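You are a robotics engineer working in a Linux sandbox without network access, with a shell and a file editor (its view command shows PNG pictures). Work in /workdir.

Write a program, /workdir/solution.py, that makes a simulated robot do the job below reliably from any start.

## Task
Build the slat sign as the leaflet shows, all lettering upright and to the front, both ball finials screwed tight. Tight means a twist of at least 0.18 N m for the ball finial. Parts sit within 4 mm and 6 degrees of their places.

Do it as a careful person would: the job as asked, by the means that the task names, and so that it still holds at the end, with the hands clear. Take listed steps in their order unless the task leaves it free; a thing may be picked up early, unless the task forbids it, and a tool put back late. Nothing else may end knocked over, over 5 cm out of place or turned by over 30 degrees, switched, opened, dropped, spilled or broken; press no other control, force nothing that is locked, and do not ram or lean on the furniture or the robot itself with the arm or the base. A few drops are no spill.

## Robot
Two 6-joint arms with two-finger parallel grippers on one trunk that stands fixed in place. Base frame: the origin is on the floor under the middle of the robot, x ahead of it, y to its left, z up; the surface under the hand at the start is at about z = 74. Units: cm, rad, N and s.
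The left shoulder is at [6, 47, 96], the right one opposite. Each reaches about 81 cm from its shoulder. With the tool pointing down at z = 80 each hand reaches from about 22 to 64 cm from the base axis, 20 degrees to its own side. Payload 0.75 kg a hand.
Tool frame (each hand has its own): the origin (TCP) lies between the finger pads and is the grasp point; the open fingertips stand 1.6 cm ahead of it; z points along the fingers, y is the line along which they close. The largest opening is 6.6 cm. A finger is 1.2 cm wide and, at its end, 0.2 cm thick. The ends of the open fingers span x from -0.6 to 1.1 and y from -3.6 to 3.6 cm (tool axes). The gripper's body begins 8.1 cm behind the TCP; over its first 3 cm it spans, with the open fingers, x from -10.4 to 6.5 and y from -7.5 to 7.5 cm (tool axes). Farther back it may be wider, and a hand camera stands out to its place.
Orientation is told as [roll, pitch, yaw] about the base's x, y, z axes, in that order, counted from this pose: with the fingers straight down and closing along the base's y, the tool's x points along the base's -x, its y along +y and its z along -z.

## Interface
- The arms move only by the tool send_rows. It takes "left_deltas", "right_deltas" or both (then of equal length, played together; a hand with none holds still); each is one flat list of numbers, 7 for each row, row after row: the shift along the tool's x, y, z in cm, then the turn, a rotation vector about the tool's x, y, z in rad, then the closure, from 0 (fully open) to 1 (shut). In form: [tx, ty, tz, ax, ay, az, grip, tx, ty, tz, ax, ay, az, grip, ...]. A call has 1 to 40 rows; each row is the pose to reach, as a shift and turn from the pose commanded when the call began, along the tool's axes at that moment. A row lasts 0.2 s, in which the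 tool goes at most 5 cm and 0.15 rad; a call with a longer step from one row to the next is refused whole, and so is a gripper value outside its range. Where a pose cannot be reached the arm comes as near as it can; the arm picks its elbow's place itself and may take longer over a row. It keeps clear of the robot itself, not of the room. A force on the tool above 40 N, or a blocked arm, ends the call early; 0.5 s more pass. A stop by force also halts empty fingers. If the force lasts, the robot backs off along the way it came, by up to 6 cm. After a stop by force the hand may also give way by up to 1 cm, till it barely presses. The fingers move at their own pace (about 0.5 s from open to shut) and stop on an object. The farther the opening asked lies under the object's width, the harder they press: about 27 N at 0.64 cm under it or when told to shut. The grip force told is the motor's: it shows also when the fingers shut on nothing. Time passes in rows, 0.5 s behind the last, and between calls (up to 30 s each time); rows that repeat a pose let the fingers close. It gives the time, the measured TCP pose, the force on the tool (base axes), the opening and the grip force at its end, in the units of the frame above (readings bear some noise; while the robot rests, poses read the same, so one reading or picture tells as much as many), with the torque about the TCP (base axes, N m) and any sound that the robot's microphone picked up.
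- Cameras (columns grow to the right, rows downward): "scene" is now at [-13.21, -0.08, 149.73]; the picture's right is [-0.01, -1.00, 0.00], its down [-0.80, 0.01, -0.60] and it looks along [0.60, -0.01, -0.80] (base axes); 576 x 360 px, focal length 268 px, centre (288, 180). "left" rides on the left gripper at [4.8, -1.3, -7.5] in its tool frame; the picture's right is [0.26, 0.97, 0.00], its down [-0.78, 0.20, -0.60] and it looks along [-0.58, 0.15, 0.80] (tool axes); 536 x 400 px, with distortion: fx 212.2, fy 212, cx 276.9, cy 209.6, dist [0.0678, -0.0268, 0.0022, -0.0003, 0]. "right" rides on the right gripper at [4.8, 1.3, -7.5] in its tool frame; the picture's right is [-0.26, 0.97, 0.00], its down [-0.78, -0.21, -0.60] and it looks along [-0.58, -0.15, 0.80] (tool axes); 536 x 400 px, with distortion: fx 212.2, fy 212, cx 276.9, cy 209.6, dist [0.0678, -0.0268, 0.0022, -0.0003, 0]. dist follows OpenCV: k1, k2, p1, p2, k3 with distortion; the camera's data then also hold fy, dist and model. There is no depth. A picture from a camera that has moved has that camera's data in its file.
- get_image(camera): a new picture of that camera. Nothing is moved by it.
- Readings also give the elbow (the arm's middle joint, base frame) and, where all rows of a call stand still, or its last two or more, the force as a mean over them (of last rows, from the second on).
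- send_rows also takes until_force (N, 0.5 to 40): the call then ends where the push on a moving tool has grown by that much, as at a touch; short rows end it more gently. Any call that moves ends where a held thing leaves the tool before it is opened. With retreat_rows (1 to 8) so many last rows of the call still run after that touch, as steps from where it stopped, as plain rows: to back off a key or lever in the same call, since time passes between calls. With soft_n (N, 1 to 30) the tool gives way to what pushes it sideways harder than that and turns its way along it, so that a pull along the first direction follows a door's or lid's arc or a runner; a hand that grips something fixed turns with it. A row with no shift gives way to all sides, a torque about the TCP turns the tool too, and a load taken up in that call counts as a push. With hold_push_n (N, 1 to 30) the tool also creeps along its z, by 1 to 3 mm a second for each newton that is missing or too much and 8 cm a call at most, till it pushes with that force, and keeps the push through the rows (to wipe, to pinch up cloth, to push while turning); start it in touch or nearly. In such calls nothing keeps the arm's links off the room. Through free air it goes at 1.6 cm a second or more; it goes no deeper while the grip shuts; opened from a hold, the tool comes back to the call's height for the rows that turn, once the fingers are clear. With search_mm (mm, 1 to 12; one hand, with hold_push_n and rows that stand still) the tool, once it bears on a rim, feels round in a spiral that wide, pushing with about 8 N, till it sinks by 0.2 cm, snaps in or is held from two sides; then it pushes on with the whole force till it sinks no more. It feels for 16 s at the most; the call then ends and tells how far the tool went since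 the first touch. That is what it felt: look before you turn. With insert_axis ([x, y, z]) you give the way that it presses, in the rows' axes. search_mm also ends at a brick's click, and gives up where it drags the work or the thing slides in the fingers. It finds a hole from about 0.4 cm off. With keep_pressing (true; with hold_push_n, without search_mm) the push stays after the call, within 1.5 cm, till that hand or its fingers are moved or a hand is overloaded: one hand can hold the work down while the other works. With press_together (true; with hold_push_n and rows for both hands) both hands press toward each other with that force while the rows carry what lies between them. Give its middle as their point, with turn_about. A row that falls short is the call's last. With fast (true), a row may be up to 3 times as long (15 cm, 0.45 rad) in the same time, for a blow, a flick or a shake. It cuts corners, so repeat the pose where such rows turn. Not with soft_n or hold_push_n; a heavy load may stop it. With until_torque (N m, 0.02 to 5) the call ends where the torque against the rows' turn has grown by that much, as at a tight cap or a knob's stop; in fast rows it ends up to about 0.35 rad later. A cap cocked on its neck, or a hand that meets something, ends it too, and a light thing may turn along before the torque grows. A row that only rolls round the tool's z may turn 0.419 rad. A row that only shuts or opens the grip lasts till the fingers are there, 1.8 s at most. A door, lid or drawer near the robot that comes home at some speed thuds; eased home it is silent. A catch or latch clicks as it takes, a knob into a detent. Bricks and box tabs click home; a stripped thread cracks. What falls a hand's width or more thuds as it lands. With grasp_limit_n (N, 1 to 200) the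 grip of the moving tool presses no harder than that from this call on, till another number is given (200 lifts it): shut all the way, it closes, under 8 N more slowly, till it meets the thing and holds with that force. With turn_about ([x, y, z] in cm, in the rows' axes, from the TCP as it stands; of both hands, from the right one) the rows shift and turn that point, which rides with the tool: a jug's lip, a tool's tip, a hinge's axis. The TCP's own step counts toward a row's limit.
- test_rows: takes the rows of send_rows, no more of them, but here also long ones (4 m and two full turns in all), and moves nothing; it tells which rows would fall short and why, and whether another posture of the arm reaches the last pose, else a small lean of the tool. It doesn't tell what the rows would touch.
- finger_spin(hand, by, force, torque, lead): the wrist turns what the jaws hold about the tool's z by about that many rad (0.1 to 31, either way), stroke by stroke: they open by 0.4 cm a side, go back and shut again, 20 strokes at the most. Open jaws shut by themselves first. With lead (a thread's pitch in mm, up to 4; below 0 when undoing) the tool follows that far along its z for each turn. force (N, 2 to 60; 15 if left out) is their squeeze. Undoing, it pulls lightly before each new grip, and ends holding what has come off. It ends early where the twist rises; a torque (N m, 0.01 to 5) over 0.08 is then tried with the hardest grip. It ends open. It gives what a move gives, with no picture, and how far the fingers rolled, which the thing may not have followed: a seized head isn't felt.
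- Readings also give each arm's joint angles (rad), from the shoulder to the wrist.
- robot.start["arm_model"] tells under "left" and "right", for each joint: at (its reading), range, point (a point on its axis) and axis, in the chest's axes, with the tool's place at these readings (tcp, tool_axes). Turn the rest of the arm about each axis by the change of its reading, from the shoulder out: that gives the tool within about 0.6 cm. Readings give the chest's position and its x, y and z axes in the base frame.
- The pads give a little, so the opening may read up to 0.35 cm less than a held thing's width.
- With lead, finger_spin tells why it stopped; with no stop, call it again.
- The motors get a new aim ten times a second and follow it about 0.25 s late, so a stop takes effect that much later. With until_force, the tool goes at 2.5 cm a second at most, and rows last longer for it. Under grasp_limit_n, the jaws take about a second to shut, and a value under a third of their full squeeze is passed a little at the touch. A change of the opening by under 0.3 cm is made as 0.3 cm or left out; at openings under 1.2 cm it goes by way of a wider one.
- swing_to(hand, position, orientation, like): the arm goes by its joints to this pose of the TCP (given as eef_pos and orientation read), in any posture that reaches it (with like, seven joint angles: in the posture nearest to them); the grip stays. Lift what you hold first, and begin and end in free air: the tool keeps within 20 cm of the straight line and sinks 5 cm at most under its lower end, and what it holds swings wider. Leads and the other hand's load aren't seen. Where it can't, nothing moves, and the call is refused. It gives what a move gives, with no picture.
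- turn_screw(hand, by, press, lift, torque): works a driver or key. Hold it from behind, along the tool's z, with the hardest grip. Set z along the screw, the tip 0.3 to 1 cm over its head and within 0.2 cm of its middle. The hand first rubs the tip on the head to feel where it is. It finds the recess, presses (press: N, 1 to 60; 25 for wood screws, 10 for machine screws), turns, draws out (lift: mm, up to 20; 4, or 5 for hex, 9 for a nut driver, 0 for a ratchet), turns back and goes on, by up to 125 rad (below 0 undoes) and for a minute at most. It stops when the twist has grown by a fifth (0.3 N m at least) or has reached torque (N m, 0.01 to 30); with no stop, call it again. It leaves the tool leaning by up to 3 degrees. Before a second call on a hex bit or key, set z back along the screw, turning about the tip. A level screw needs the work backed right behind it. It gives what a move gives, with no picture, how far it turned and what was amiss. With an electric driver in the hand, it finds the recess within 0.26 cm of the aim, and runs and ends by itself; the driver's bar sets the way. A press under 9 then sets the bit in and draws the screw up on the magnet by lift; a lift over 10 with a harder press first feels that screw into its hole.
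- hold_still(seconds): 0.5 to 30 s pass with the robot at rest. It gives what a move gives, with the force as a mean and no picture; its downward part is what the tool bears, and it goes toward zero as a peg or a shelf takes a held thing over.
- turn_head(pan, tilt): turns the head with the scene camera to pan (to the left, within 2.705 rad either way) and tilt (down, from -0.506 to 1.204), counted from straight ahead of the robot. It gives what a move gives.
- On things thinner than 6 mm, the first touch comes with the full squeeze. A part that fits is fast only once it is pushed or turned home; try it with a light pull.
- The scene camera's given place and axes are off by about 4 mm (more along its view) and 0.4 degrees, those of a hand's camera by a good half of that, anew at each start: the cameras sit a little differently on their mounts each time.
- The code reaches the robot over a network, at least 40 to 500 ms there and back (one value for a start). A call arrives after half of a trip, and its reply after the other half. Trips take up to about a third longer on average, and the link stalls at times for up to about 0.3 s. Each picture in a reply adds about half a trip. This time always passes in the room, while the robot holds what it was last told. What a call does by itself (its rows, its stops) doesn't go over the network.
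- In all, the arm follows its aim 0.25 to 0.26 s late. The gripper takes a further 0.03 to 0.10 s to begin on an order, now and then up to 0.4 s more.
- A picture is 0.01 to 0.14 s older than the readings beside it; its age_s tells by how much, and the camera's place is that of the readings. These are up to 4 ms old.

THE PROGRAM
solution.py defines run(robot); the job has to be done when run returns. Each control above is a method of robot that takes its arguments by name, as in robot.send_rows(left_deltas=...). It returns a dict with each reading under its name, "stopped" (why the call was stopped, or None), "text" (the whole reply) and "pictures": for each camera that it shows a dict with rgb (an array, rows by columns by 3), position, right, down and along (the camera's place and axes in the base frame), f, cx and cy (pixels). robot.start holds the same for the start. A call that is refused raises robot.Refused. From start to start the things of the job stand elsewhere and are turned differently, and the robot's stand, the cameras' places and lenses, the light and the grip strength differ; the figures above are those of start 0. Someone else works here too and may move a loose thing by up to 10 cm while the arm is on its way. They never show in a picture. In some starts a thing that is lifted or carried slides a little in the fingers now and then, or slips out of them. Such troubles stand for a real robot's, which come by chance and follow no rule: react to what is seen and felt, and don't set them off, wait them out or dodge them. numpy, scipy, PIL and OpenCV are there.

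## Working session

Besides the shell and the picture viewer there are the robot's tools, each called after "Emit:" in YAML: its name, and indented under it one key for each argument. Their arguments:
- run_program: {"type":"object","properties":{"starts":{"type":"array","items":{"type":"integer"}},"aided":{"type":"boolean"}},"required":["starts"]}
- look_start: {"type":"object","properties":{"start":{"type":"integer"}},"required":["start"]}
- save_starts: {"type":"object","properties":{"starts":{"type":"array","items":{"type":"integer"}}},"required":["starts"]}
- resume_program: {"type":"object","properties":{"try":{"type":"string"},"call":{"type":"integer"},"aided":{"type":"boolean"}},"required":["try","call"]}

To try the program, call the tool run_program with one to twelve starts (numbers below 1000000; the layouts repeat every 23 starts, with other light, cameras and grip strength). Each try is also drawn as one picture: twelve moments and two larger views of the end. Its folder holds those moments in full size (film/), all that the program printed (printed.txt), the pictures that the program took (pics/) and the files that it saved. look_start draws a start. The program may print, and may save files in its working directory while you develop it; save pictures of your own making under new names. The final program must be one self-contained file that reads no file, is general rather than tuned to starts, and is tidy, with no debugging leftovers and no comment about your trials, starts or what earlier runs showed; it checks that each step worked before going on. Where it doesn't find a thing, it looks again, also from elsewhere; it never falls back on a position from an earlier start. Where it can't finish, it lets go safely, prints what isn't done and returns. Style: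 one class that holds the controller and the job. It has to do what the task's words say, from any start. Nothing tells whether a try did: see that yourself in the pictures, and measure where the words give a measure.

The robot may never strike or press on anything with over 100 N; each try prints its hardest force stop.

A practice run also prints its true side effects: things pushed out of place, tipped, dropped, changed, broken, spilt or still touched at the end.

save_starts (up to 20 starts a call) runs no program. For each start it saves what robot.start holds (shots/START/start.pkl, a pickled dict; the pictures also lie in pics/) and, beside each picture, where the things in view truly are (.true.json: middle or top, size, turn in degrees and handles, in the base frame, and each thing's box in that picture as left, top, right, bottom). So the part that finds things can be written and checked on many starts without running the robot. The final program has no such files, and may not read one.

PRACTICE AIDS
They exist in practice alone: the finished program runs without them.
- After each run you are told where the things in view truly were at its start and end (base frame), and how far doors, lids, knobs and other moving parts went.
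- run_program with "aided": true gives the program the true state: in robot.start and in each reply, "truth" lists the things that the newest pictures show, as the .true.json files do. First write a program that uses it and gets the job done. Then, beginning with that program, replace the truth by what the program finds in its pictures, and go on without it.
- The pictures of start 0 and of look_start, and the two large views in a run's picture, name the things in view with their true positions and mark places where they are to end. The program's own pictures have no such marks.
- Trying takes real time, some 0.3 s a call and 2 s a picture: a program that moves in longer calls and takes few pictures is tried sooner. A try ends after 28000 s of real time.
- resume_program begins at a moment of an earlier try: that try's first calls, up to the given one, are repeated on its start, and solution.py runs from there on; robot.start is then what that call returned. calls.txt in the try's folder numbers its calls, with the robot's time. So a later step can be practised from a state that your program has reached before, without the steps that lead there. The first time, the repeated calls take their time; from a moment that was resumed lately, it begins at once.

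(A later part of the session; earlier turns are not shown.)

```bash
cd /workdir && cat src/20_shapes.py src/30_vision.py
```

```text
# ---------------------------------------------------------------------------------------------
# Shapes: convex solids that hide and block, balls that fill them, and points on their edges.

def box(low, high):
    return np.array(list(itertools.product(*zip(low, high))), float)


def slab(x, y, low, high):
    """The corners of a box with these half widths."""
    return box((-x, -y, low), (x, y, high))


def edge(a, b, face, other=None, dark=(0, 0, 0), smooth=False, margin=0.12):
    """Points on an edge between two faces.

    `dark` points to its darker side, if that is known. A smooth edge shows only as an outline.
    """
    a, b = np.array(a, float), np.array(b, float)
    span = max(length(b - a) - 2 * margin, length(b - a) / 3)
    count = max(1, round(span / 0.25))
    rows = np.zeros((count, 6, 3))
    rows[:, 0] = (a + b) / 2 + np.outer((np.arange(count) + 0.5) / count - 0.5, unit(b - a) * span)
    rows[:, 1:] = (unit(b - a), unit(face), unit(face if other is None else other), dark,
                   (span / count, smooth, 0))
    return rows


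def lifted(outline, level, axis=2):
    return np.roll(np.c_[outline, np.full(len(outline), level)], axis + 1, 1)


def prism_edges(outline, low, high, axis=2, ends=(-1, 1)):
    """The edges of a counter-clockwise outline that is drawn out along an axis."""
    levels = {-1: lifted(outline, low, axis), 1: lifted(outline, high, axis)}
    along = np.eye(3)[axis]
    sides = np.roll(levels[1], -1, 0) - levels[1]
    normals = np.cross(sides, along)
    out = []
    for i, normal in enumerate(normals):
        if np.cross(normals[i - 1], normal)[axis] > 0:
            out.append(edge(levels[-1][i], levels[1][i], normals[i - 1], normal))
        out += [edge(levels[end][i], levels[end][i] + sides[i], normal, end * along) for end in ends]
    return out


def slab_edges(x, y, low, high, ends=(-1, 1)):
    return prism_edges([(-x, -y), (x, -y), (x, y), (-x, y)], low, high, ends=ends)


def ring(radius, sides, start=0.5):
    angles = (np.arange(sides) + start) * 2 * np.pi / sides
    return np.c_[np.cos(angles), np.sin(angles)] * radius


def hole_edges(x, level, width, sides=4):
    rim = lifted(ring(width / 2 / np.cos(np.pi / sides), sides), 0)
    middle = np.array([x, 0, level])
    return [edge(middle + a, middle + b, Z, dark=-unit(a + b), margin=0.12 * (sides == 4))
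            for a, b in zip(rim, np.roll(rim, -1, 0))]


def lathe(profile, sides=8):
    return np.concatenate([lifted(ring(radius, sides), level) for radius, level in profile])


def lathe_edges(profile, sides=24):
    """The outlines of a round thing, given by (radius, height) from the bottom up."""
    rims = lathe(profile, sides).reshape(-1, sides, 3)
    sideways = np.roll(rims, -1, 1) - rims
    faces = [np.tile(-Z, (sides, 1)), *np.cross(sideways[:-1], np.diff(rims, axis=0)),
             np.tile(Z, (sides, 1))]
    out = []
    for k, i in np.ndindex(len(rims), sides):
        point, above = rims[k, i], faces[k + 1]
        out.append(edge(point, point + sideways[k, i], faces[k][i], above[i], smooth=True, margin=0))
        if k + 1 < len(rims):
            out.append(edge(point, rims[k + 1, i], above[i - 1], above[i], smooth=True, margin=0))
    return out


def balls_in(points):
    """Balls (middle and radius) that fill the box round these points."""
    low, size = points.min(0), np.ptp(points, axis=0)
    counts = np.ceil(size / max(size.min(), 0.9) - 0.25).astype(int).clip(1)
    cells = np.array(list(np.ndindex(*counts))) + 0.5
    return np.c_[low + cells * size / counts, np.full(len(cells), 0.58 * (size / counts).max())]


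def planes_of(points):
    planes = ConvexHull(points).equations
    return planes[np.unique(planes.round(4), axis=0, return_index=True)[1]]


def shape(solids, edges=(), balls=None):
    points = np.concatenate(solids)
    middle = (points.min(0) + points.max(0)) / 2
    planes = [planes_of(s) for s in solids]
    return SimpleNamespace(
        planes=np.concatenate(planes), counts=[len(p) for p in planes], points=points,
        middle=middle, radius=length(points - middle).max(),
        edges=np.concatenate([np.zeros((0, 6, 3)), *edges]),
        balls=np.concatenate([balls_in(s) for s in solids]) if balls is None else np.array(balls))


def foot_shape():
    label = lifted([(0.65, -7), (3, -7), (3, 7), (0.65, 7)], -4.33, axis=1)
    rim = [edge(a, b, -Y, dark=unit((a + b) / 2 - label.mean(0)))
           for a, b in zip(label, np.roll(label, -1, 0))]
    holes = [e for x in (-POST_X, POST_X) for e in hole_edges(x, FOOT_HEIGHT, 1.6)]
    size = 11.5, 4.25, 0, FOOT_HEIGHT
    return shape([slab(*size)], slab_edges(*size) + holes + rim)


def post_shape():
    """Its origin lies where the tenon begins; the groove faces along x."""
    outline = [(-1.2, -1.2), (1.2, -1.2), (1.2, -0.45), (0.4, -0.45), (0.4, 0.45), (1.2, 0.45),
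               (1.2, 1.2), (-1.2, 1.2)]
    tenon, stud = (0.77, 0.77, -TENON, 0), [(0.25, POST_HEIGHT), (0.25, POST_HEIGHT + STUD)]
    solids = [slab(1.2, 1.2, 0, POST_HEIGHT), slab(*tenon), lathe(stud, 4)]
    return shape(solids, prism_edges(outline, 0, POST_HEIGHT) + slab_edges(*tenon, ends=(-1,))
                 + lathe_edges(stud, 12))


def block_shape(x, y, height):
    return shape([slab(x, y, 0, height)], slab_edges(x, y, 0, height))


def rail_shape():
    holes = [e for x in (-STAR_PITCH, 0, STAR_PITCH) for e in hole_edges(x, RAIL_HEIGHT, 0.88)]
    holes += [e for x in (-POST_X, POST_X) for e in hole_edges(x, RAIL_HEIGHT, 0.8, 10)]
    return shape([slab(10.6, 1.2, 0, RAIL_HEIGHT)], slab_edges(10.6, 1.2, 0, RAIL_HEIGHT) + holes)


def finial_shape():
    neck, ball = [(0.87, 0), (0.87, 1.0)], [(0.9, 1.0), (1.39, 1.65), (1.39, 2.55), (0.77, 3.2)]
    return shape([lathe(neck), lathe(ball)], lathe_edges(neck) + lathe_edges(ball),
                 balls=[(0, 0, 0.85, 0.85), (0, 0, 2, 1.4)])


def star_shape():
    """Its origin lies at the top of the hole that its peg stands in."""
    outline = ring(np.tile([[2.2], [1.1]], (5, 1)), 10, start=0) + (1.9, 0)
    rays = [outline[[i - 1, i, i + 1, (i + 5) % 10]] for i in range(0, 10, 2)]
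    peg = 0.4, 0.4, -1.1, 0.9
    solids = [np.r_[lifted(ray, -0.4, 1), lifted(ray, 0.4, 1)] for ray in rays] + [slab(*peg)]
    return shape(solids, prism_edges(outline, -0.4, 0.4, axis=1) + slab_edges(*peg, ends=(-1,)),
                 balls=balls_in(slab(2, 0.4, -1.1, 4.1)))


def rack_shape(rails, height):
    bars = [box((x - 0.45, -9.6, 0), (x + 0.45, 9.6, height)) for x in (-rails, rails)]
    return shape(bars + [slab(rails + 0.45, 9.8, 0, 0.45)])


def leaflet_shape():
    lean = turn(X, -30 * DEG)
    rim = apply(lean, lifted([(0, -21.5), (30.7, -21.5), (30.7, 21.5), (0, 21.5)], 0, axis=1))
    edges = [edge(a, b, -lean[:3, 1], dark=unit((a + b) / 2 - rim.mean(0)))
             for a, b in zip(rim, np.roll(rim, -1, 0))]
    return shape([np.r_[rim, rim + 0.5 * Y]], edges)


def finger_shape(side):
    """One finger in the tool's axes, with its pad's tip at y = 0."""
    flip = np.array([1, side, 1])
    tip = np.array([(-0.23, 0.03, 1.6), (0.73, 0.03, 1.6), (0.73, 0.19, 1.6), (-0.23, 0.19, 1.6),
                    (-2.27, 0.58, -4), (1.43, 1.85, -2), (2.0, 0.4, -2), (-1.5, 1.85, -2),
                    (-2.3, 2.3, -4.6)]) * flip
    root = np.array([(x, y, z) for y in (0.3, 2.4) for x, z in
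                     [(1.7, -2), (2.9, -3.2), (3, -4.6), (2.3, -7.6), (-2.7, -7.6), (-2.5, -4.6)]])
    pad, outer = flip * (0, -1, -0.1), flip * (0, 1, 0.46)
    edges = [edge(tip[0], tip[4], pad, (-1, 0, 0.36), X, smooth=True),
             edge(tip[2], tip[5], (1, 0, 0.2), outer, side * -Y, smooth=True),
             edge(tip[0], tip[1], pad, Z, -Z, smooth=True)]
    balls = np.array([(0, 0.15, 1.4, 0.2), (0.55, 0.15, 1.4, 0.2), (-0.15, 0.3, 0.9, 0.33),
                      (0.55, 0.3, 0.9, 0.33), (-0.3, 0.52, 0.2, 0.45), (0.6, 0.52, 0.2, 0.45),
                      (-0.5, 0.8, -0.7, 0.6), (0.65, 0.8, -0.7, 0.6), (-0.8, 1.15, -2, 0.85),
                      (1, 1.15, -2, 0.85), (-1.3, 1.4, -4, 1.15), (1.8, 1.4, -4, 1.2),
                      (-1.4, 1.4, -6.3, 1.3), (1.3, 1.4, -6.3, 1.3)]) * (1, side, 1, 1)
    return shape([tip, root * flip], edges, balls)


def hand_shape(side):
    """The gripper's body with its cameras."""
    return shape([box((-3, -7.5, -10.2), (1.7, 7.5, -7.6)), box((-3.8, -3, -21), (2.2, 3, -10)),
                  box((-10.4, -2.5, -14.2), (-4, 2.5, -9.8)),
                  box((3.6, -1.6 - 1.3 * side, -10), (6.6, 1.6 - 1.3 * side, -7.1))])


# ---------------------------------------------------------------------------------------------
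# Pictures.

def view_of(picture, camera):
    rgb = np.asarray(picture["rgb"], np.float32)
    return SimpleNamespace(
        camera=camera, rgb=rgb, image=cv2.GaussianBlur(rgb, (0, 0), 0.6), oriented=None, tints=None,
        size=np.array(rgb.shape[1::-1]), dist=np.array(picture.get("dist", np.zeros(5)), float),
        focal=np.array([picture["f"], picture.get("fy", picture["f"])]),
        centre=np.array([picture["cx"], picture["cy"]]) - 0.5)


def camera_pose(picture):
    axes = np.array([picture["right"], picture["down"], picture["along"]]).T
    return pose(picture["position"], Rotation.from_matrix(axes).as_matrix())


def project(view, points, camera=None):
    """The pixels of points in the base frame, and which of them lie in the picture."""
    local = apply(inv(view.camera.world if camera is None else camera), points)
    x, y = np.moveaxis(local[..., :2] / np.maximum(local[..., 2:], 1e-3), -1, 0)
    k1, k2, p1, p2, k3 = view.dist
    ahead = (local[..., 2] > 1) & (x * x + y * y < 2.8)
    r = np.minimum(x * x + y * y, 2.8)
    gain = 1 + r * (k1 + r * (k2 + r * k3))
    bent = np.stack([x * gain + 2 * p1 * x * y + p2 * (r + 2 * x * x),
                     y * gain + 2 * p2 * x * y + p1 * (r + 2 * y * y)], -1)
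    pixels = np.clip(bent * view.focal + view.centre, -3000, 3000)
    return pixels, ahead & (pixels > 3).all(-1) & (pixels < view.size - 4).all(-1)


def sample(image, pixels):
    table = np.asarray(pixels, np.float32).reshape(len(pixels), -1, 2)
    values = cv2.remap(image, table, None, cv2.INTER_LINEAR, borderMode=cv2.BORDER_REPLICATE)
    return values.reshape(pixels.shape[:-1] + image.shape[2:])


def hidden(eye, points, nodes):
    """Which points lie behind a solid of these nodes."""
    out = np.zeros(len(points), bool)
    for node in nodes:
        back = inv(node.world)
        start, form = apply(back, eye), node.shape
        rays = apply(back, points) - start
        share = np.clip(rays @ (form.middle - start) / (rays * rays).sum(1), 0, 1)
        near = ~out & (length(start + share[:, None] * rays - form.middle) < form.radius)
        if near.any():
            rate = rays[near] @ form.planes[:, :3].T
            gap = form.planes[:, :3] @ start + form.planes[:, 3] + 0.01
            cross = -gap / np.where(np.abs(rate) < 1e-9, 1e-9, rate)
            firsts = np.cumsum([0] + form.counts[:-1])
            enter = np.maximum.reduceat(np.where(rate <= -1e-9, cross, 0), firsts, 1)
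            leave = np.minimum.reduceat(np.where(rate > -1e-9, cross, 9), firsts, 1)
            reach = 1 - 0.03 / length(rays[near])[:, None]
            out[near] = ((enter > 0) & (enter < np.minimum(leave, reach))).any(1)
    return out


def marks_of(view, nodes, blockers):
    """The edge points of these nodes that should show in a view."""
    edges = np.concatenate([node.shape.edges for node in nodes])
    owner = np.repeat(np.arange(len(nodes)), [len(node.shape.edges) for node in nodes])
    worlds = np.array([node.world for node in nodes])[owner]
    turned = np.einsum("nab,nkb->nka", worlds[:, :3, :3], edges[:, :5])
    points, eye = turned[:, 0] + worlds[:, :3, 3], view.camera.world[:3, 3]
    facing = np.einsum("na,nfa->nf", unit(eye - points), turned[:, 2:4])
    smooth = edges[:, 5, 1] > 0
    pixels, shown = project(view, points)
    shown &= np.where(smooth, facing.prod(1) < 0, facing.max(1) > 0.03)
    shown[shown] = ~hidden(eye, points[shown], blockers)
    along, darker = (project(view, points + 0.01 * turned[:, k])[0] - pixels for k in (1, 4))
    normals = unit(along) @ np.array([[0.0, 1], [-1, 0]])
    weights = np.minimum(1, length(along) * 100 * edges[:, 5, 0] / 3)
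    weights *= np.where(smooth, 1, np.clip(np.abs(facing).min(1) / 0.2, 0.15, 1))
    return SimpleNamespace(
        nodes=nodes, owner=owner[shown], local=edges[shown, 0], normals=normals[shown],
        weights=weights[shown], dark=np.sign((darker * normals).sum(1).round(6))[shown])


def trace(view, marks):
    """The marks' pixels, and how these follow a small motion given in the base frame."""
    worlds = np.array([node.world for node in marks.nodes])[marks.owner]
    points = np.einsum("nab,nb->na", worlds[:, :3, :3], marks.local) + worlds[:, :3, 3]
    pixels = project(view, points + 0.01 * np.array([0 * X, X, Y, Z])[:, None])[0]
    slope = np.moveaxis(pixels[1:] - pixels[0], 0, -1) * 100
    return pixels[0], np.concatenate([slope, np.cross(points[:, None], slope)], -1)


def edges_near(view, pixels, marks, radius):
    """How far along each mark's normal the likeliest edge lies, and its strength from 0 to 1."""
    steps = np.arange(-radius - 1, radius + 1.01, 0.5)
    line = pixels[:, None] + steps[:, None] * marks.normals[:, None]
    aside = marks.normals[:, None, ::-1] * (1, -1)
    profile = sum(sample(view.image, line + k * aside) for k in (-1, 0, 1)) / 3
    slope = profile[:, 2:] - profile[:, :-2]
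    size = length(slope) * (slope.sum(2) * marks.dark[:, None] <= 0)
    mid, before, after = size[:, 1:-1], size[:, :-2], size[:, 2:]
    contrast = mid / np.sqrt(profile[:, 2:-2].mean(2) / 100 + 0.1)
    merit = np.where((mid >= before) & (mid > after), contrast / (contrast + 12), 0)
    best = (merit * np.exp(-0.7 * (steps[2:-2] / radius) ** 2)).argmax(1)
    pick = np.arange(len(best)), best
    bend = np.minimum(before[pick] + after[pick] - 2 * mid[pick], -1e-6)
    offsets = steps[2:-2][best] + 0.25 * np.clip((before[pick] - after[pick]) / bend, -1, 1)
    return offsets, np.clip((contrast[pick] - 2.5) / 7, 0, 1) * (merit[pick] > 0)


def oriented(view, blur):
    """Edge strength across each of 12 directions, spread by this many pixels."""
    if view.oriented is None:
        gx, gy = (cv2.Sobel(view.image, cv2.CV_32F, *d, scale=1 / 8) for d in ((1, 0), (0, 1)))
        gain = 1 / (view.image.mean(2) / 100 + 0.1)
        xx, xy, yy = ((a * b).sum(2) * gain for a, b in ((gx, gx), (gx, gy), (gy, gy)))
        across = [np.maximum(c * c * xx + 2 * c * s * xy + s * s * yy, 0)
                  for c, s in ring(1, 24, start=0)[:12].astype(np.float32)]
        view.oriented = [a / (a + 60) * (a / (xx + yy + 1e-3)) ** 6 for a in across]
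    width = 2 * int(5 * blur) + 1
    return [np.pad(cv2.GaussianBlur(m, (0, 0), blur) - 0.5 * cv2.blur(m, (width, width)), 1)
            for m in view.oriented]


def best_mixes(view, pixels, normals, modes, keep=4):
    """The likeliest mixes of the ways in which marks may be displaced, each of variance 1.

    The search begins on a coarse grid and narrows round its best points.
    """
    sizes = np.sqrt((modes ** 2).sum(1).mean(0)) + 1e-6
    bins = np.rint(np.arctan2(normals[:, 1], normals[:, 0]) * 12 / np.pi).astype(int) % 12
    step = 1.5
    while np.prod(2 * np.rint(3.3 * sizes / step) + 1) > 150000:
        step *= 1.5
    shifts = step * np.stack(grid(*(np.arange(-n, n + 1) for n in np.rint(3.3 * sizes / step))), 1)
    while True:
        shifts = shifts[length(shifts / sizes) < 4]
        mixes, maps = np.float32(shifts / sizes), oriented(view, 0.55 * step)
        scores = np.zeros(len(mixes))
        for pixel, mode, k in zip(np.float32(pixels + 1.5), np.float32(modes), bins):
            u, v = (mode @ mixes.T + pixel[:, None]).astype(int)
            scores += maps[k][v.clip(0, view.size[1] + 1), u.clip(0, view.size[0] + 1)]
        scores = scores / len(pixels) - 0.003 / step * length(mixes) ** 2
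        peaks, least = [], scores.max() - 0.4 * abs(scores.max())
        while len(peaks) < (keep if step < 2 else 25) and scores.max() >= least:
            peaks.append(shifts[scores.argmax()])
            scores[length(shifts - peaks[-1]) < 2.1 * step] = -np.inf
        if step < 2:
            return np.array(peaks) / sizes
        step /= 1.5
        around = np.stack(grid(*([-1, 0, 1] if size > step / 5 else [0] for size in sizes)), 1)
        shifts = (np.array(peaks)[:, None] + step * around).reshape(-1, len(sizes))


def likeness(tints, colour):
    """How well tints match a colour, from 0 to 1."""
    margins = np.minimum(tints - TINTS[colour][0], TINTS[colour][1] - tints) / (0.3, 0.08, 0.08)
    return np.clip(margins + 0.5, 0, 1).prod(-1)


def spots(colour, weight, xs, ys, zs):
    """Places on a thing that have a colour (its own if None), or with a weight below 0 have not."""
    points = np.stack(grid(xs, ys, zs), 1)
    return [(point, colour, weight / len(points)) for point in points]


def likely_places(view, probes, middle, reach, yaws, keep):
    """The (match, x, y, yaw) at which the coloured spots of a thing on the table match a view best.

    A spot may be allowed several colours; each of them then counts up to its even share.
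    """
    cell = 0.4
    pad = int(max(length(point[:2]) for point, _, _ in probes) / cell) + 2
    xs, ys = (m + cell * np.arange(-n - pad, n + pad + 1)
              for m, n in zip(middle, (np.array(reach) / cell).astype(int)))
    rows, columns = len(xs) - 2 * pad, len(ys) - 2 * pad
    levels = {}
    for height in {point[2] for point, _, _ in probes}:
        pixels, shown = project(view, np.stack(grid(xs, ys, TABLE + height), 1))
        tints = sample(view.tints, pixels.reshape(len(xs), len(ys), 2))
        levels[height] = np.where(shown.reshape(len(xs), -1, 1), tints, 9)
    total, most = np.zeros((len(yaws), rows, columns), np.float32), 0
    for colour in sorted({colour for _, colours, _ in probes for colour in colours}):
        own = [probe for probe in probes if colour in probe[1]]
        maps = {z: np.float32(likeness(levels[z], colour)) for z in {point[2] for point, _, _ in own}}
        share = sum(max(weight, 0) / len(colours) for _, colours, weight in own)
        for sums, axes in zip(total, rot(np.outer(yaws, Z))):
            score = np.zeros_like(sums)
            for point, _, weight in own:
                i, j = np.rint(axes @ point / cell)[:2].astype(int) + pad
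                score += weight * maps[point[2]][i:i + rows, j:j + columns]
            sums += np.minimum(score, share)
        most += share
    best, out = total.max(0) / most, []
    for _ in range(keep):
        i, j = np.unravel_index(best.argmax(), best.shape)
        out.append((best[i, j], xs[i + pad], ys[j + pad], yaws[total[:, i, j].argmax()]))
        best[max(i - 4, 0):i + 5, max(j - 4, 0):j + 5] = -1
    return out


def gaps(points, nodes):
    """About how far each point is from the nearest solid of these nodes; below 0 inside."""
    flat = points.reshape(-1, 3).astype(np.float32)
    out = np.full(len(flat), FAR, np.float32)
    for node in nodes:
        form, back = node.shape, inv(node.world).astype(np.float32)
        near = length(flat - apply(node.world, form.middle).astype(np.float32)) < form.radius + FAR
        if near.any():
            planes = form.planes.astype(np.float32) @ back
            heights = planes[:, :3] @ flat[near].T + planes[:, 3:]
            solids = np.split(heights, np.cumsum(form.counts[:-1]))
            out[near] = np.minimum(out[near], np.min([s.max(0) for s in solids], 0))
    return out.reshape(points.shape[:-1])


def lineage(node):
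    return [node] + lineage(node.parent) if node else []


def among(node, nodes):
    return any(node is other for other in nodes)
```

```bash
cd /workdir && cat src/40_frames.py src/45_look.py
```

```text
# ---------------------------------------------------------------------------------------------

class SignBuilder:
    """The controller and the job."""

    def __init__(self, robot):
        self.robot = robot
        self.nodes, self.cov = [], np.zeros((0, 0))
        self.random = np.random.default_rng(0)
        self.head = self.add("head")
        self.scene = self.add("scene", sigma=[0.4, 0.4, 0.6] + [0.007] * 3, parent=self.head)
        self.arms = self.left, self.right = self.add_arm("left", 1), self.add_arm("right", -1)
        self.left.other, self.right.other = self.right, self.left
        self.add_room()
        self.add_kit()
        self.read(robot.start)

    # ----------------------------------------------------------------------------- the frames

    def add(self, name, rest=np.eye(4), sigma=0, parent=None, form=None, **extra):
        """A new frame. It lies within about `sigma` of `rest`, as seen from its parent."""
        node = SimpleNamespace(**{"name": name, "shape": form, "known": True, "probes": [],
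                                  "colour": None, "arm": None, **extra})
        node.slot = np.arange(6) + len(self.cov)
        self.cov = np.pad(self.cov, (0, 6))
        self.nodes.append(node)
        self.put(node, rest, sigma, parent)
        return node

    def add_arm(self, name, side):
        arm = SimpleNamespace(
            name=name, side=side, q=np.zeros(6), offsets=np.zeros(6), aim=None, closure=0.0,
            width=OPEN, held=None, lens=None, drag=np.c_[np.zeros(6), STICKING],
            drag_cov=np.tile(np.diag([3e-3, 2e-3]) ** 2, (6, 1, 1)))
        shoulder = self.robot.start["arm_model"][name]["point"][1] + 96 * Z
        arm.base = self.add("base", pose(shoulder), [0.45] * 3 + [0.002] * 3)
        arm.joints = self.add("joints", sigma=np.array([1.5, 1.5, 2, 4, 3, 3]) * DEG,
                              parent=arm.base, arm=arm)
        arm.hand = self.add("hand", sigma=WOBBLE, parent=arm.joints, form=hand_shape(side))
        arm.mount = self.add("mount", sigma=[0.22] * 3 + [0.005] * 3, parent=arm.hand)
        arm.camera = self.add(name, parent=arm.mount)
        arm.fingers = [self.add("finger", parent=arm.hand, form=finger_shape(s)) for s in (1, -1)]
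        arm.links = [self.add("upper arm", form=shape([box((-3, -4, -4), (7, 4, 33))])),
                     self.add("forearm", form=shape([slab(3, 3.2, -3, 33)]))]
        arm.body = [arm.hand, *arm.fingers, *arm.links]
        return arm

    def add_room(self):
        """The table, the robot's platform, and the space kept clear over the other kits."""
        solids = {"table": [box((10, -150, 60), (150, 150, TABLE))],
                  "platform": [box((-40, -60, 60), (18.5, 60, 83.6)),
                               box((-8, 37, 80), (17, 57, 100)), box((-8, -57, 80), (17, -37, 100))],
                  "other kits": [box((36, 34, 70), (100, 120, 80)), box((74, 33, 70), (100, 120, 106)),
                                 box((20, -120, 70), (100, -54, 81)),
                                 box((55, -120, 70), (100, -62, 106))]}
        self.table, self.platform, self.surroundings = (
            self.add(name, form=shape(parts, balls=[])) for name, parts in solids.items())

    def add_kit(self):
        def loose(name, form, probes=()):
            return self.add(name, form=form, probes=list(probes), known=False)

        def stocked(name, form, probes, holder, places, colour=None):
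            return [self.add(name, place, [0.06, 0.04, 0.03, 0.015, 0.004, 0.005], holder, form,
                             probes=probes, colour=colour) for place in places]

        span = np.linspace(-1, 1, 9)
        self.foot = loose("foot", foot_shape(), (
            spots("brown", 1, 10.5 * span, [-3, 0, 3], 3.6)
            + spots("dark", 0.4, [-POST_X, POST_X], 0, 3.6)
            + spots("brown", -0.5, 9 * span, [-6, 6], 3.6)
            + spots("brown", -0.3, [-13, 13], [-2, 2], 3.6)))
        self.label_seen = False
        self.rail = loose("cross rail", rail_shape(), (
            spots("wood", 1, [-10, -7.4, -6.3, -3, -1.8, 1.8, 3, 6.3, 7.4, 10], [-0.6, 0.6], 1.4)
            + spots("dark", 0.6, [-POST_X, -STAR_PITCH, 0, STAR_PITCH, POST_X], 0, 1.4)
            + spots("dark", -0.6, [-6.8, -2.4, 2.4, 6.8], 0, 1.4)
            + spots("wood", -0.8, 9 * span, [-3.2, 3.2], 1.4)
            + spots("wood", -0.2, [-12.2, 12.2], 0, 1.4)))
        self.post_rack = loose("post rack", block_shape(7, 3, 3.3))
        self.posts = stocked(
            "post", post_shape(), spots("post", 1, [-0.7, 0.7], 0, [0, 2, 9, 16, 18.3])
            + spots("post", -0.5, [-2.8, 2.8], 0, [2, 16]) + spots("post", -0.5, 0, 0, [-4, 21.5]),
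            self.post_rack, [upright(-4, 0, 3.3, 0), upright(4, 0, 3.3, np.pi)])
        self.slat_rack = loose("slat rack", rack_shape(6.4, 1.3))
        self.slats = stocked(
            "slat", block_shape(8.4, 0.4, SLAT_HEIGHT), spots(None, 1, 7.8 * span, 0, 2.9)
            + spots(None, -0.4, [-9.6, 9.6], 0, 2.9),
            self.slat_rack, shift(0, 4.0 * np.arange(-2, 3), 0.5), SLATS)
        self.spacer_rack = loose("spacer rack", rack_shape(5, 1.6))
        self.spacers = stocked(
            "spacer", block_shape(8.4, 0.4, SPACER_HEIGHT), spots("dark", 1, 7.8 * span, 0, 0.6)
            + spots("dark", -0.8, 7.8 * span[::2], [-1.9, 1.9], 0.6)
            + spots("dark", -0.2, [-9.4, 9.4], 0, 0.6),
            self.spacer_rack, shift(0, 3.9 * np.arange(-2, 3), 1.2))
        self.finials = [loose("finial", finial_shape(), (
            spots("white", 1, [-0.6, 0, 0.6], [-0.6, 0, 0.6], 2.4)
            + spots("white", -0.8, [-2.5, 2.5], [-1, 1], 2.4)
            + spots("white", -0.8, [-1, 1], [-2.5, 2.5], 2.4)
            + spots("red", -1, [-2, 2], [-2, 2], 2.4))) for _ in range(2)]
        self.star_rack = loose("star rack", block_shape(8.5, 2, 1.8))
        self.stars = stocked(
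            "star", star_shape(), spots(None, 1, [-0.6, 0, 0.6], -0.4, [1.5, 2.3])
            + spots(None, -0.3, [-3.3, 3.3], -0.4, 1.5),
            self.star_rack, shift(7.0 * np.arange(-1, 2), 0, 1.8), STARS)
        self.leaflet = loose("leaflet", leaflet_shape(), (
            spots("white", 1, 21 * span, 0.6, 1) + spots("white", -1, 20 * span, -1.2, 0)
            + spots("white", -0.5, [-23, 23], 0.6, 1)))
        self.parts = [self.foot, self.rail, *self.posts, *self.slats, *self.spacers,
                      *self.finials, *self.stars]

    def put(self, node, rest, sigma, parent=None):
        """Gives a frame a new place, and forgets all else about it."""
        node.rest, node.parent = rest, parent
        node.world = (parent.world if parent else np.eye(4)) @ rest
        self.loosen(node, sigma, 0)

    def loosen(self, node, sigma, keep=1.0):
        """Adds doubt about a frame's place, and keeps only a share of the former error."""
        self.cov[node.slot] *= keep
        self.cov[:, node.slot] *= keep
        self.cov[node.slot, node.slot] += np.square(sigma)

    def hang(self, node, parent, world=None):
        """Hangs a frame on another one, where it is."""
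        world = node.world if world is None else world
        change = np.eye(len(self.cov))
        change[node.slot] = np.linalg.solve(screws(world), self.motion(node) - self.motion(parent))
        self.cov = change @ self.cov @ change.T
        node.parent, node.rest = parent, inv(parent.world) @ world if parent else world
        self.refresh()

    def motion(self, node):
        """How a frame moves, in the base frame, with each of the errors."""
        out = np.zeros((6, len(self.cov)))
        for link in lineage(node):
            out[:, link.slot] = link.screws if link.arm else screws(link.world)
        return out

    def doubt(self, node, seen_from=None):
        """The standard errors of a frame along and about its own axes."""
        rows = np.linalg.solve(screws(node.world), self.motion(node) - self.motion(seen_from))
        return np.sqrt(np.abs(np.diag(rows @ self.cov @ rows.T)))

    def refresh(self, errors=None, commit=False):
        """Works out where all frames lie, with these errors made good."""
        errors = np.zeros(len(self.cov)) if errors is None else errors
        for node, step in zip(self.nodes, untwist(errors.reshape(-1, 6))):
            if node.arm:
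                arm, offsets = node.arm, node.arm.offsets + errors[node.slot]
                frames = arm.base.world @ chain(arm.side, arm.q + offsets)
                node.world, node.screws = frames[6], joint_screws(arm.side, frames).T
                arm.links[0].rest, arm.links[1].rest = frames[1:3]
                arm.offsets = offsets if commit else arm.offsets
            else:
                local = node.rest @ step
                node.world = node.parent.world @ local if node.parent else local
                node.rest = local if commit else node.rest

    def things(self, but=()):
        """All solid frames whose place is known."""
        return [node for node in self.nodes if node.shape and not among(node, but)
                and all(link.known for link in lineage(node))]

    def children(self, node):
        return [other for other in self.nodes if other.parent is node]

    # -------------------------------------------------------------------------------- looking

    def read(self, reply):
        """Takes over the readings of a reply."""
        self.reply = reply
        for arm in self.arms:
            axes = Rotation.from_euler("xyz", reply[arm.name + "_orientation"]).as_matrix() @ DOWN
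            tool = pose(reply[arm.name + "_eef_pos"], axes)
            if arm.lens is None:
                picture = reply["pictures"][arm.name]
                arm.lens = arm.mount.rest = inv(tool) @ camera_pose(picture)
                arm.view, arm.shoulder = view_of(picture, arm.camera), arm.base.rest
            arm.width = reply[arm.name + "_grip_width"]
            arm.fingers[0].rest, arm.fingers[1].rest = shift(y=np.array([0.5, -0.5]) * arm.width)
            self.moved(arm, tool)
        self.refresh()

    def moved(self, arm, tool):
        q = joints_for(arm.side, inv(arm.shoulder) @ tool)
        keep = np.exp(-length(q - arm.q) / 0.7)
        arm.hand.rest = untwist(keep * twist(arm.hand.rest))
        self.loosen(arm.hand, WOBBLE * np.sqrt(1 - keep ** 2), keep)
        arm.q = q

    def picture(self, arm=None):
        """A new view from a hand's camera, or else from the head's."""
        name = arm.name if arm else "scene"
        picture = self.robot.get_image(camera=name)["pictures"][name]
        if arm:
            self.moved(arm, camera_pose(picture) @ inv(arm.lens))
            self.put(arm.camera, np.eye(4), [0.008] * 3 + [0.0005] * 3, arm.mount)
        else:
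            self.head.rest = camera_pose(picture)
        self.refresh()
        return view_of(picture, arm.camera if arm else self.scene)

    def blockers(self):
        return self.things(but=[self.table, self.surroundings])

    def tint(self, view):
        """Gives a view its colours, taken against the bare table's."""
        if view.tints is None:
            points = np.stack(grid(np.arange(20, 70, 1.5), np.arange(-50, 34, 1.5), TABLE), 1)
            pixels, shown = project(view, points)
            shown[shown] = ~hidden(view.camera.world[:3, 3], points[shown], self.blockers())
            pixels = pixels[shown] if shown.sum() > 20 else pixels
            logs = np.log((view.image + 8) / (np.median(sample(view.image, pixels), 0) + 8))
            view.tints = np.float32(logs @ np.array([[1 / 3, 1, 0], [1 / 3, -1, -1], [1 / 3, 0, 1]]))

    def tints_at(self, view, frame, points):
        """The tints at those of these points of a frame that show; None if few do."""
        self.tint(view)
        points = apply(frame.world, points)
        pixels, shown = project(view, points)
        shown &= ~hidden(view.camera.world[:3, 3], points, self.blockers())
        return sample(view.tints, pixels[shown]) if shown.sum() >= max(2, len(points) / 4) else None

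    def motions(self, view, nodes):
        """The errors that bear on a view of these nodes, and how each node moves with them."""
        motions = np.array([self.motion(node) for node in nodes]) - self.motion(view.camera)
        used = np.flatnonzero((np.abs(motions).max((0, 1)) > 1e-9) & (self.cov.diagonal() > 0))
        return used, motions[:, :, used]

    def guesses(self, view, nodes):
        """A few sets of errors that lay the nodes' edges near those in the picture."""
        marks = marks_of(view, nodes, self.blockers())
        if marks.weights.sum() < 3:
            return []
        used, motions = self.motions(view, nodes)
        pixels, rows = trace(view, marks)
        pick = np.searchsorted(np.cumsum(marks.weights), np.linspace(0.002, 0.998, 300)
                               * marks.weights.sum())
        variances, axes = np.linalg.eigh(self.cov[np.ix_(used, used)])
        scales = np.sqrt(variances.clip(1e-14))
        moves = rows[pick] @ motions[marks.owner[pick]] @ (axes * scales)
        ways = np.linalg.eigh(np.tensordot(moves, moves, ((0, 1), (0, 1))))[1][:, :-7:-1]
        mixes = best_mixes(view, pixels[pick], marks.normals[pick], moves @ ways)
        return [self.cov[:, used] @ (axes / scales) @ ways @ mix for mix in mixes]

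    def fit(self, view, nodes, errors, radii=(4, 3, 2.5, 2, 1.5)):
        """Refines errors till the nodes' edges lie on the picture's. Nothing is taken over yet."""
        self.refresh(errors)
        marks = marks_of(view, nodes, self.blockers())
        if not len(marks.owner):
            return None
        shown = np.bincount(marks.owner, marks.weights, len(nodes))
        weights = marks.weights / (1 + shown / 60)[marks.owner] / 0.7 ** 2
        used, motions = self.motions(view, nodes)
        cov, motions = self.cov[np.ix_(used, used)], motions[marks.owner]
        for radius in radii:
            pixels, rows = trace(view, marks)
            rows = np.einsum("nk,nka,nam->nm", marks.normals, rows, motions, optimize=True)
            miss, strength = edges_near(view, pixels, marks, radius)
            goal = miss + rows @ errors[used]
            for _ in range(4):
                trust = weights * strength / (1 + (miss / (0.45 * radius)) ** 2) ** 2
                gain = rows.T @ (rows * trust[:, None])
                pull = np.linalg.solve(np.eye(len(used)) + gain @ cov, rows.T @ (goal * trust))
                miss = goal - rows @ (cov @ pull)
            errors = self.cov[:, used] @ pull
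            self.refresh(errors)
        agreed = np.bincount(marks.owner, marks.weights * strength * np.exp(-(miss / 0.9) ** 2),
                             len(nodes))
        surprise = pull @ cov @ pull
        return SimpleNamespace(errors=errors, used=used, gain=gain, shown=shown, surprise=surprise,
                               shares=agreed / np.maximum(shown, 1e-9),
                               merit=(agreed.sum() - 0.15 * surprise) / (shown.sum() + 5))

    def best_fit(self, view, nodes):
        fits = [self.fit(view, nodes, errors) for errors in self.guesses(view, nodes)]
        self.refresh()
        return max(filter(None, fits), key=lambda fit: fit.merit, default=None)

    def observe(self, view, nodes, search=True):
        """Corrects all frames by what a view shows of these nodes; returns those that it confirms."""
        fit = self.best_fit(view, nodes) if search else self.fit(view, nodes, np.zeros(len(self.cov)))
        if fit and fit.surprise < 60:
            nodes = [n for n, shown, share in zip(nodes, fit.shown, fit.shares)
                     if shown > 5 and share > 0.42]
            fit = nodes and self.fit(view, nodes, fit.errors, (2, 1.5))
            if fit:
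                across = self.cov[:, fit.used]
                self.cov = self.cov - across @ np.linalg.solve(
                    np.eye(len(fit.used)) + fit.gain @ across[fit.used], fit.gain @ across.T)
                self.cov = (self.cov + self.cov.T) / 2
                self.refresh(fit.errors, commit=True)
                return nodes
        self.refresh()
        return []

    def find(self, view, thing, reach=None):
        """Searches a view for a thing on the table: all over, or this far round its last place."""
        self.tint(view)
        members = [thing] + self.children(thing)
        probes = [(apply(inv(thing.world) @ member.world, point).round(2),
                   (colour,) if colour else member.colour, weight)
                  for member in members for point, colour, weight in member.probes]
        outlined = [member for member in members if len(member.shape.edges)]
        area = (thing.world[:2, 3], (reach, reach)) if reach else ((52, -6), (32, 42))
        yaws = np.arange(-90, 90, 3) * DEG + (yaw_of(thing.world) if thing.known else -np.pi / 2)
        others = self.things(but=[self.table, *members, *self.left.body, *self.right.body])
        rest, known, cov, options = thing.rest, thing.known, self.cov, []
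        for match, x, y, yaw in likely_places(
                view, probes, *area, yaws[:1] if among(thing, self.finials) else yaws, 8):
            place = upright(x, y, TABLE, yaw)
            balls = thing.shape.balls
            taken = (gaps(apply(place, balls[:, :3]), others) < balls[:, 3] / 2).any()
            if match > 0.2 and not taken and len(options) < 3:
                self.cov = np.zeros_like(cov)
                self.lay(thing, place, 0.9)
                fit = self.best_fit(view, outlined)
                if fit:
                    self.refresh(fit.errors)
                    options.append((match + fit.merit, thing.world))
        self.cov = cov.copy()
        if options:
            self.lay(thing, max(options, key=lambda option: option[0])[1], 4)
            if self.observe(view, outlined, search=False):
                return True
        thing.rest, thing.known, self.cov = rest, known, cov
        self.refresh()
        return False

    def lay(self, thing, place, sigma):
        """Takes a thing to stand on the table, near this place."""
        spin = 0 if among(thing, self.finials) else sigma / 12
        self.put(thing, upright(*place[:2, 3], TABLE, yaw_of(place)),
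                 [sigma, sigma, 0.01, 0.001, 0.0005, spin])
        thing.known = True
        self.refresh()

    def read_label(self, view):
        """Turns the foot's frame so that the label is at its front, if a long side shows well."""
        foot = self.foot
        sight = unit(apply(inv(foot.world), view.camera.world[:3, 3]) - 1.8 * Z)
        middle, ends = (
            self.tints_at(view, foot, np.stack(grid(xs, 4.3 * np.sign(sight[1]), [1.4, 2.2]), 1))
            for xs in (np.linspace(-6, 6, 13), [-10, -9, 9, 10]))
        if not self.label_seen and abs(sight[1]) > 0.3 and middle is not None and ends is not None:
            brighter = np.median(middle[:, 0]) - np.median(ends[:, 0])
            self.label_seen = not 0.15 < brighter < 0.35
            if self.label_seen and (brighter > 0.25) == (sight[1] > 0):
                self.hang(foot, None, foot.world @ turn(Z, np.pi))

    def name_colours(self, view, parts, colours):
        """Tells coloured parts apart, and lists them in the order of these colours."""
        tints = [self.tints_at(view, part, [point for point, _, weight in part.probes if weight > 0])
                 for part in parts]
        if any(tint is None for tint in tints):
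            return False
        matches = np.array([[likeness(tint, colour).mean() for tint in tints] for colour in colours])
        rows, order = linear_sum_assignment(matches, maximize=True)
        if np.sort(matches[rows, order])[1] < 0.4:
            return False
        parts[:] = [parts[i] for i in order]
        for part, colour in zip(parts, colours):
            part.colour, part.name = (colour,), f"{colour} {part.name}"
        return True
```

```bash
cd /workdir && cat src/50_move.py tools/harness.py tools/build.py tmp/x1.py tools/lib.py
```

```text
    # --------------------------------------------------------------------------------- moving

    def posture(self, arm, tools):
        """The joint readings at which the hand truly is at these poses."""
        return joints_for(arm.side, inv(arm.base.world) @ tools @ inv(arm.hand.rest)) - arm.offsets

    def clearance(self, arm, q, ignore=(), width=None):
        """How much room the arm and its load have in each of these postures."""
        frames = arm.base.world @ chain(arm.side, np.reshape(q, (-1, 6)) + arm.offsets)
        spare = np.array([0, 0, 0, 1])
        half = (arm.width if width is None else width) / 2
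        balls = [finger.shape.balls + (0, side * half, 0, 0)
                 for finger, side in zip(arm.fingers, (1, -1))]
        balls.append(arm.hand.shape.balls + 0.3 * spare)
        if arm.held:
            load = arm.held.shape.balls
            balls.append(np.c_[apply(arm.held.rest, load[:, :3]), load[:, 3]])
        balls, forearm = np.concatenate(balls), arm.links[1].shape.balls + spare
        points = np.concatenate([apply(frames[:, 6], balls[:, :3]),
                                 apply(frames[:, 2], forearm[:, :3])], 1)
        room = np.minimum(gaps(points, self.things([*arm.body, *arm.other.body, arm.held, *ignore])),
                          gaps(points, [n for n in arm.other.body if not among(n, ignore)]) - 1.5)
        return (room - np.r_[balls[:, 3], forearm[:, 3]]).min(1)

    def choose(self, arm, paths, costs, need=0.1, enough=1.0, count=1, **options):
        """The cheapest of these joint paths that are in reach and have room, by their indices."""
        reach = leeway(paths).min(1)
        costs = costs + 40 * np.maximum(0.2 - reach, 0)
        order = np.flatnonzero((reach > 0) & (np.abs(np.diff(paths, axis=1)) < 0.6).all((1, 2)))
        order, totals = order[np.argsort(costs[order])], {}
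        for batch in np.array_split(order, len(order) // 60 + 1):
            if not len(batch) or (np.array([*totals.values()]) <= costs[batch[0]]).sum() >= count:
                break
            room = self.clearance(arm, paths[batch], **options).reshape(len(batch), -1).min(1)
            totals.update({i: costs[i] + 10 * max(1 - r / enough, 0)
                           for i, r in zip(batch, room) if r > need})
        return sorted(totals, key=totals.get)[:count]

    def route(self, arm, goal):
        """Joint postures that lead to a goal through free air, or None."""
        ends = np.array([arm.q, goal])
        tools = (arm.base.world @ chain(arm.side, ends + arm.offsets))[:, 6]
        ups, backs = grid([0, 5, 12, 22], [0, 5, 12])
        lifts = self.posture(arm, shift(z=ups[1:]) @ tools[:, None] @ shift(z=-backs[1:]))
        strays = (ends[0] + self.random.random((120, 1)) * (ends[1] - ends[0])
                  + self.random.normal(size=(120, 6)) * (0.3, 0.3, 0.3, 0.4, 0.4, 0.5)
                  - (0, 0.25, 0.1, 0, 0, 0))
        stops = np.concatenate([lifts.reshape(-1, 6), strays])
        stops = stops[leeway(stops) > 0]
        stops = np.concatenate([ends, stops[self.clearance(arm, stops) > 1.5]])
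        spans = length((stops[:, None] - stops) * LEVERS)
        tight = self.clearance(arm, ends)

        def free(a, b):
            way = np.linspace(stops[a], stops[b], int(spans[a, b] / 1.2) + 2)
            need = (tight + 0.12 * length((way[:, None] - ends) * LEVERS)).min(1).clip(max=2) - 0.15
            return all((self.clearance(arm, way[k]) > need[k]).all()
                       for k in (slice(len(way) // 2 % 5, None, 5), slice(None)))

        queue, done = [(0.0, 0.0, [0])], set()
        for _ in range(1500):
            while queue and queue[0][2][-1] in done:
                heapq.heappop(queue)
            if not queue:
                break
            _, cost, way = heapq.heappop(queue)
            if len(way) == 1 or free(*way[-2:]):
                if way[-1] == 1:
                    return stops[way]
                done.add(way[-1])
                for stop in set(range(len(stops))) - done:
                    total = cost + spans[way[-1], stop] + 3
                    heapq.heappush(queue, (total + 1.3 * spans[stop, 1], total, way + [stop]))
        return None

    def send(self, arm, aims, **options):
        """Commands these joint angles, row by row."""
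        tools = chain(arm.side, aims)[:, 6]
        for first in range(0, len(tools), 40):
            rows = twist(inv(arm.aim) @ tools[first:first + 40])
            rows = np.c_[rows, np.full(len(rows), arm.closure)]
            self.read(self.robot.send_rows(**{arm.name + "_deltas": rows.ravel().tolist()}, **options))
            arm.aim = tools[first:first + 40][-1]
            if self.reply["stopped"]:
                arm.aim = chain(arm.side, arm.q)[6]
                return False
        return True

    def follow(self, arm, way, pace=3.0, free=True, ease=True, **options):
        """Moves through these postures, `pace` cm a row, with sag and friction made good.

        In free air the joints' lag is measured, too. The last row takes the strain off them.
        """
        start = arm.q
        way = np.concatenate([[start], np.reshape(way, (-1, 6))])
        marks = np.r_[0, np.cumsum(length(np.diff(way, axis=0) * LEVERS) + 1e-9)]
        shares = np.linspace(0, 1, int(marks[-1] / pace * (1.25 if ease else 1)) + 2)
        if ease:
            shares = np.interp(shares, [0, 0.12, 0.85, 1], [0, 0.06, 0.94, 1])
        path = np.stack([np.interp(shares * marks[-1], marks, joint) for joint in way.T], 1)
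        steps = np.diff(path, axis=0)
        heading = np.sign(steps) * (np.abs(steps) * len(steps) * LEVERS > 0.012)
        rest = path[1:] - sag(arm.side, path[1:]) + arm.drag[:, 0]
        aims = rest + heading * arm.drag[:, 1]
        if not self.send(arm, np.concatenate([aims, aims[[-1, -1]], rest[-1:]]), **options):
            return False
        if free:
            self.learn_drag(arm, aims[-1], heading[-1], start)
        return True

    def learn_drag(self, arm, aim, heading, start):
        """Updates each joint's steady lag and its friction band by how far it fell short."""
        change = min(1.0, length(arm.q - start) / 0.6)
        arm.drag_cov += np.diag([2e-3, 1.5e-3]) ** 2 * (change + 0.03)
        stuck = np.abs(arm.q - start) < 1e-4
        lags = aim - arm.q + sag(arm.side, arm.q) + 6e-4 * heading * stuck
        for j in np.flatnonzero(heading):
            row = np.array([1, heading[j]])
            gain = arm.drag_cov[j] @ row / (row @ arm.drag_cov[j] @ row + 4e-4 ** 2)
            arm.drag[j] += gain * np.clip(lags[j] - row @ arm.drag[j], -0.012, 0.012)
            arm.drag_cov[j] -= np.outer(gain, row @ arm.drag_cov[j])
        arm.drag[:, 1] = arm.drag[:, 1].clip(0, 0.025)

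    def slide(self, arm, tool, pace=1.0, **options):
        """Moves the hand straight to a pose."""
        way = self.posture(arm, between(arm.hand.world, tool, np.linspace(0, 1, 9)[1:]))
        return leeway(way).min() > -0.15 and self.follow(arm, way, pace, **options)

    def settle(self, arm, goal, node=None, within=0.03, tries=5):
        """Brings the hand, or the part in it, to a pose in free air; returns how far off it stays."""
        node = node or arm.hand
        points = node.shape.points if node is arm.held else slab(1, 1, 0, 1.6)
        for left in range(tries, -1, -1):
            miss = length(apply(goal, points) - apply(node.world, points)).max()
            if miss < within or not left:
                return miss
            self.slide(arm, goal @ inv(node.world) @ arm.hand.world, 1.5)

    def travel(self, arm, goal):
        """Goes to a posture by a free way, if need be with the other arm out of the way."""
        way = self.route(arm, goal)
        if way is None and self.park(arm.other):
            way = self.route(arm, goal)
        return way is not None and self.follow(arm, way[1:], 2.6)

    def park(self, arm):
        """Draws an arm back to its own side, out of the head's view of the work."""
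        goal = self.posture(arm, pose((24, 52 * arm.side, 107), DOWN))
        if length(goal - arm.q) < 0.1:
            return True
        way = self.route(arm, goal)
        return way is not None and self.follow(arm, way[1:], 2.6)

    def anchor(self, arm, place):
        """Sends an arm to a place by its joints, which also makes its commanded pose known."""
        self.read(self.robot.swing_to(hand=arm.name, position=list(place), orientation=[0, 0, 0]))
        arm.aim = inv(arm.shoulder) @ pose(place, DOWN)

    def grip(self, arm, width, **options):
        """Sets the fingers' opening; 0 shuts them with full force."""
        arm.closure = 1 - width / OPEN
        rows = [0.0] * 6 + [arm.closure]
        self.read(self.robot.send_rows(**{arm.name + "_deltas": rows * 2}, **options))

import pickle, time, traceback
np.set_printoptions(precision=2, suppress=True, linewidth=200)
class Recorder:
    def __init__(s, robot):
        s.robot=robot; s.start=robot.start; s.Refused=robot.Refused; s.log=[('start',{},robot.start)]; s.truth={}
    def __getattr__(s, name):
        f=getattr(s.robot,name)
        def call(**kw):
            try: r=f(**kw)
            except s.Refused as e:
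                s.log.append((name,kw,'REFUSED '+str(e))); print('#',len(s.log)-1,name,'REFUSED',e); raise
            c=dict(r)
            if r.get('pictures'): c['pictures']={k:{**p,'rgb':cv2.imencode('.png',np.asarray(p['rgb']))[1]} for k,p in r['pictures'].items()}
            s.log.append((name,kw,c))
            if r.get('truth'): s.truth=r['truth']
            if r.get('stopped'): print('#',len(s.log)-1,name,'STOPPED',r['stopped'])
            extra=[l for l in r.get('text','').split('\n') if l and not l.startswith(('clock','left_','right_','chest','head pan','taken'))]
            if extra: print('#',len(s.log)-1,name,' | '.join(extra)[:400])
            return r
        return call
def run(robot):
    r=robot if getattr(robot,'replay',False) else Recorder(robot); t0=time.process_time()
    try: main(r)
    except Exception: print(traceback.format_exc())
    finally:
        print('calls',len(r.log),'cpu',round(time.process_time()-t0))
        if r is not robot: pickle.dump(r.log,open('log.pkl','wb'))
import sys,glob
src=''.join(open(f).read() for f in sorted(glob.glob('/workdir/src/*.py')))
if len(sys.argv)>1: src+='\n\n'+open('/workdir/tools/harness.py').read()+'\n\n'+open(sys.argv[1]).read()
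open('/workdir/solution.py','w').write(src)
compile(src,'solution','exec'); print(len(src.splitlines()),'lines')
def main(robot):
    b=SignBuilder(robot)
    for a in b.arms: b.observe(a.view,a.fingers)
    for a in b.arms: b.anchor(a,(24,52*a.side,107))
    b.read(robot.turn_head(pan=0,tilt=.85)); v=b.picture()
    for th in [b.spacer_rack,b.slat_rack,b.foot,b.post_rack,b.star_rack,b.leaflet,b.rail,*b.finials]:
        if not b.find(v,th): print('   NOT FOUND',th.name)
    rng=np.random.default_rng(0)
    for a in b.arms:
        for k in range(4):
            T=pose((rng.uniform(28,45),a.side*rng.uniform(0,20),rng.uniform(88,102)),rot(Z*rng.uniform(-1,1))@rot(Y*rng.uniform(-.6,0))@DOWN)
            q=b.posture(a,T)
            if leeway(q)<0: continue
            t0=time.process_time(); ok=b.travel(a,q); print(a.name,'travel',ok,round(time.process_time()-t0,2),'q',q)
            for i in range(5):
                print('   err mrad',(a.q-q)*1e3,'tool',twist(inv(T)@a.hand.world)[:3]*10,'dead',a.drag[:,1]*1e3)
                b.follow(a,q)
            for dz in(-1,-1,2):
                T=shift(z=dz)@T; b.slide(a,T,.5); print('   dz',dz,(a.q-b.posture(a,T))*1e3,(a.hand.world-T)[:3,3]*10)
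            q0=a.q; b.read(robot.hold_still(seconds=5)); print('   creep',(a.q-q0)*1e3)
        b.park(a)
    b.grip(a,3.); print(a.width); b.grip(a,0); print(a.width)
import sys,pickle,json,glob,time,os; sys.path.insert(0,'/workdir/tools')
from mont import mont
exec(compile(''.join(open(f).read() for f in sorted(glob.glob('/workdir/src/*.py'))),'solution','exec'))
np.set_printoptions(precision=2,suppress=True,linewidth=200)
def survey(s):
    return pickle.load(open(glob.glob(f'/workdir/runs/00[89]_start{s}')[0]+'/log.pkl','rb'))
def truthpose(t): return upright(t['centre'][0],t['centre'][1],t['foot_top_z'][0],t['yaw']*DEG)
class Replay:
    def __init__(s,start): s.start=start; s.pic=None
    def get_image(s,camera): return {'pictures':{camera:s.pic}}
def overlay(b,v,nodes,s=2,crop=None,flip=False,col=(255,255,0)):
    im=cv2.resize(v.rgb[:,:,::-1].astype(np.uint8),None,fx=s,fy=s,interpolation=cv2.INTER_CUBIC)
    nodes=[n for n in nodes if len(n.shape.edges) and all(l.known for l in lineage(n))]
    m=marks_of(v,nodes,b.blockers())
    if len(m.owner):
        for p in trace(v,m)[0]: cv2.circle(im,tuple((((p+.5)*s-.5)*16).astype(int)),6,col,-1,cv2.LINE_AA,4)
    if crop is not None:
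        x0,y0,x1,y1=[int(c*s) for c in crop]; im=im[max(y0,0):y1,max(x0,0):x1]
    return im[::-1,::-1].copy() if flip else im
def wire(b,v,nodes,im,s=1,col=(0,255,0)):
    for n in nodes:
        P=n.shape.points
        for k in range(0,len(P)-7,8):
            B=apply(n.world,P[k:k+8])
            for i,j in [(0,1),(0,2),(0,4),(1,3),(1,5),(2,3),(2,6),(3,7),(4,5),(4,6),(5,7),(6,7)]:
                px,ok=project(v,np.linspace(B[i],B[j],30))
                for a,c,o in zip(px,px[1:],ok&np.roll(ok,-1)):
                    if o: cv2.line(im,tuple((((a+.5)*s-.5)*16).astype(int)),tuple((((c+.5)*s-.5)*16).astype(int)),col,1,cv2.LINE_AA,4)
    return im
def from_survey(s):
    L=survey(s); st=dict(L[0]['last']); s0=pickle.load(open('/workdir/shots/0/start.pkl','rb'))
    R=Replay(s0); b=SignBuilder(R); b.read(L[0]['last']); R.pic=L[0]['pic']
    return b,b.picture(),L[0]['reply']['truth']
```

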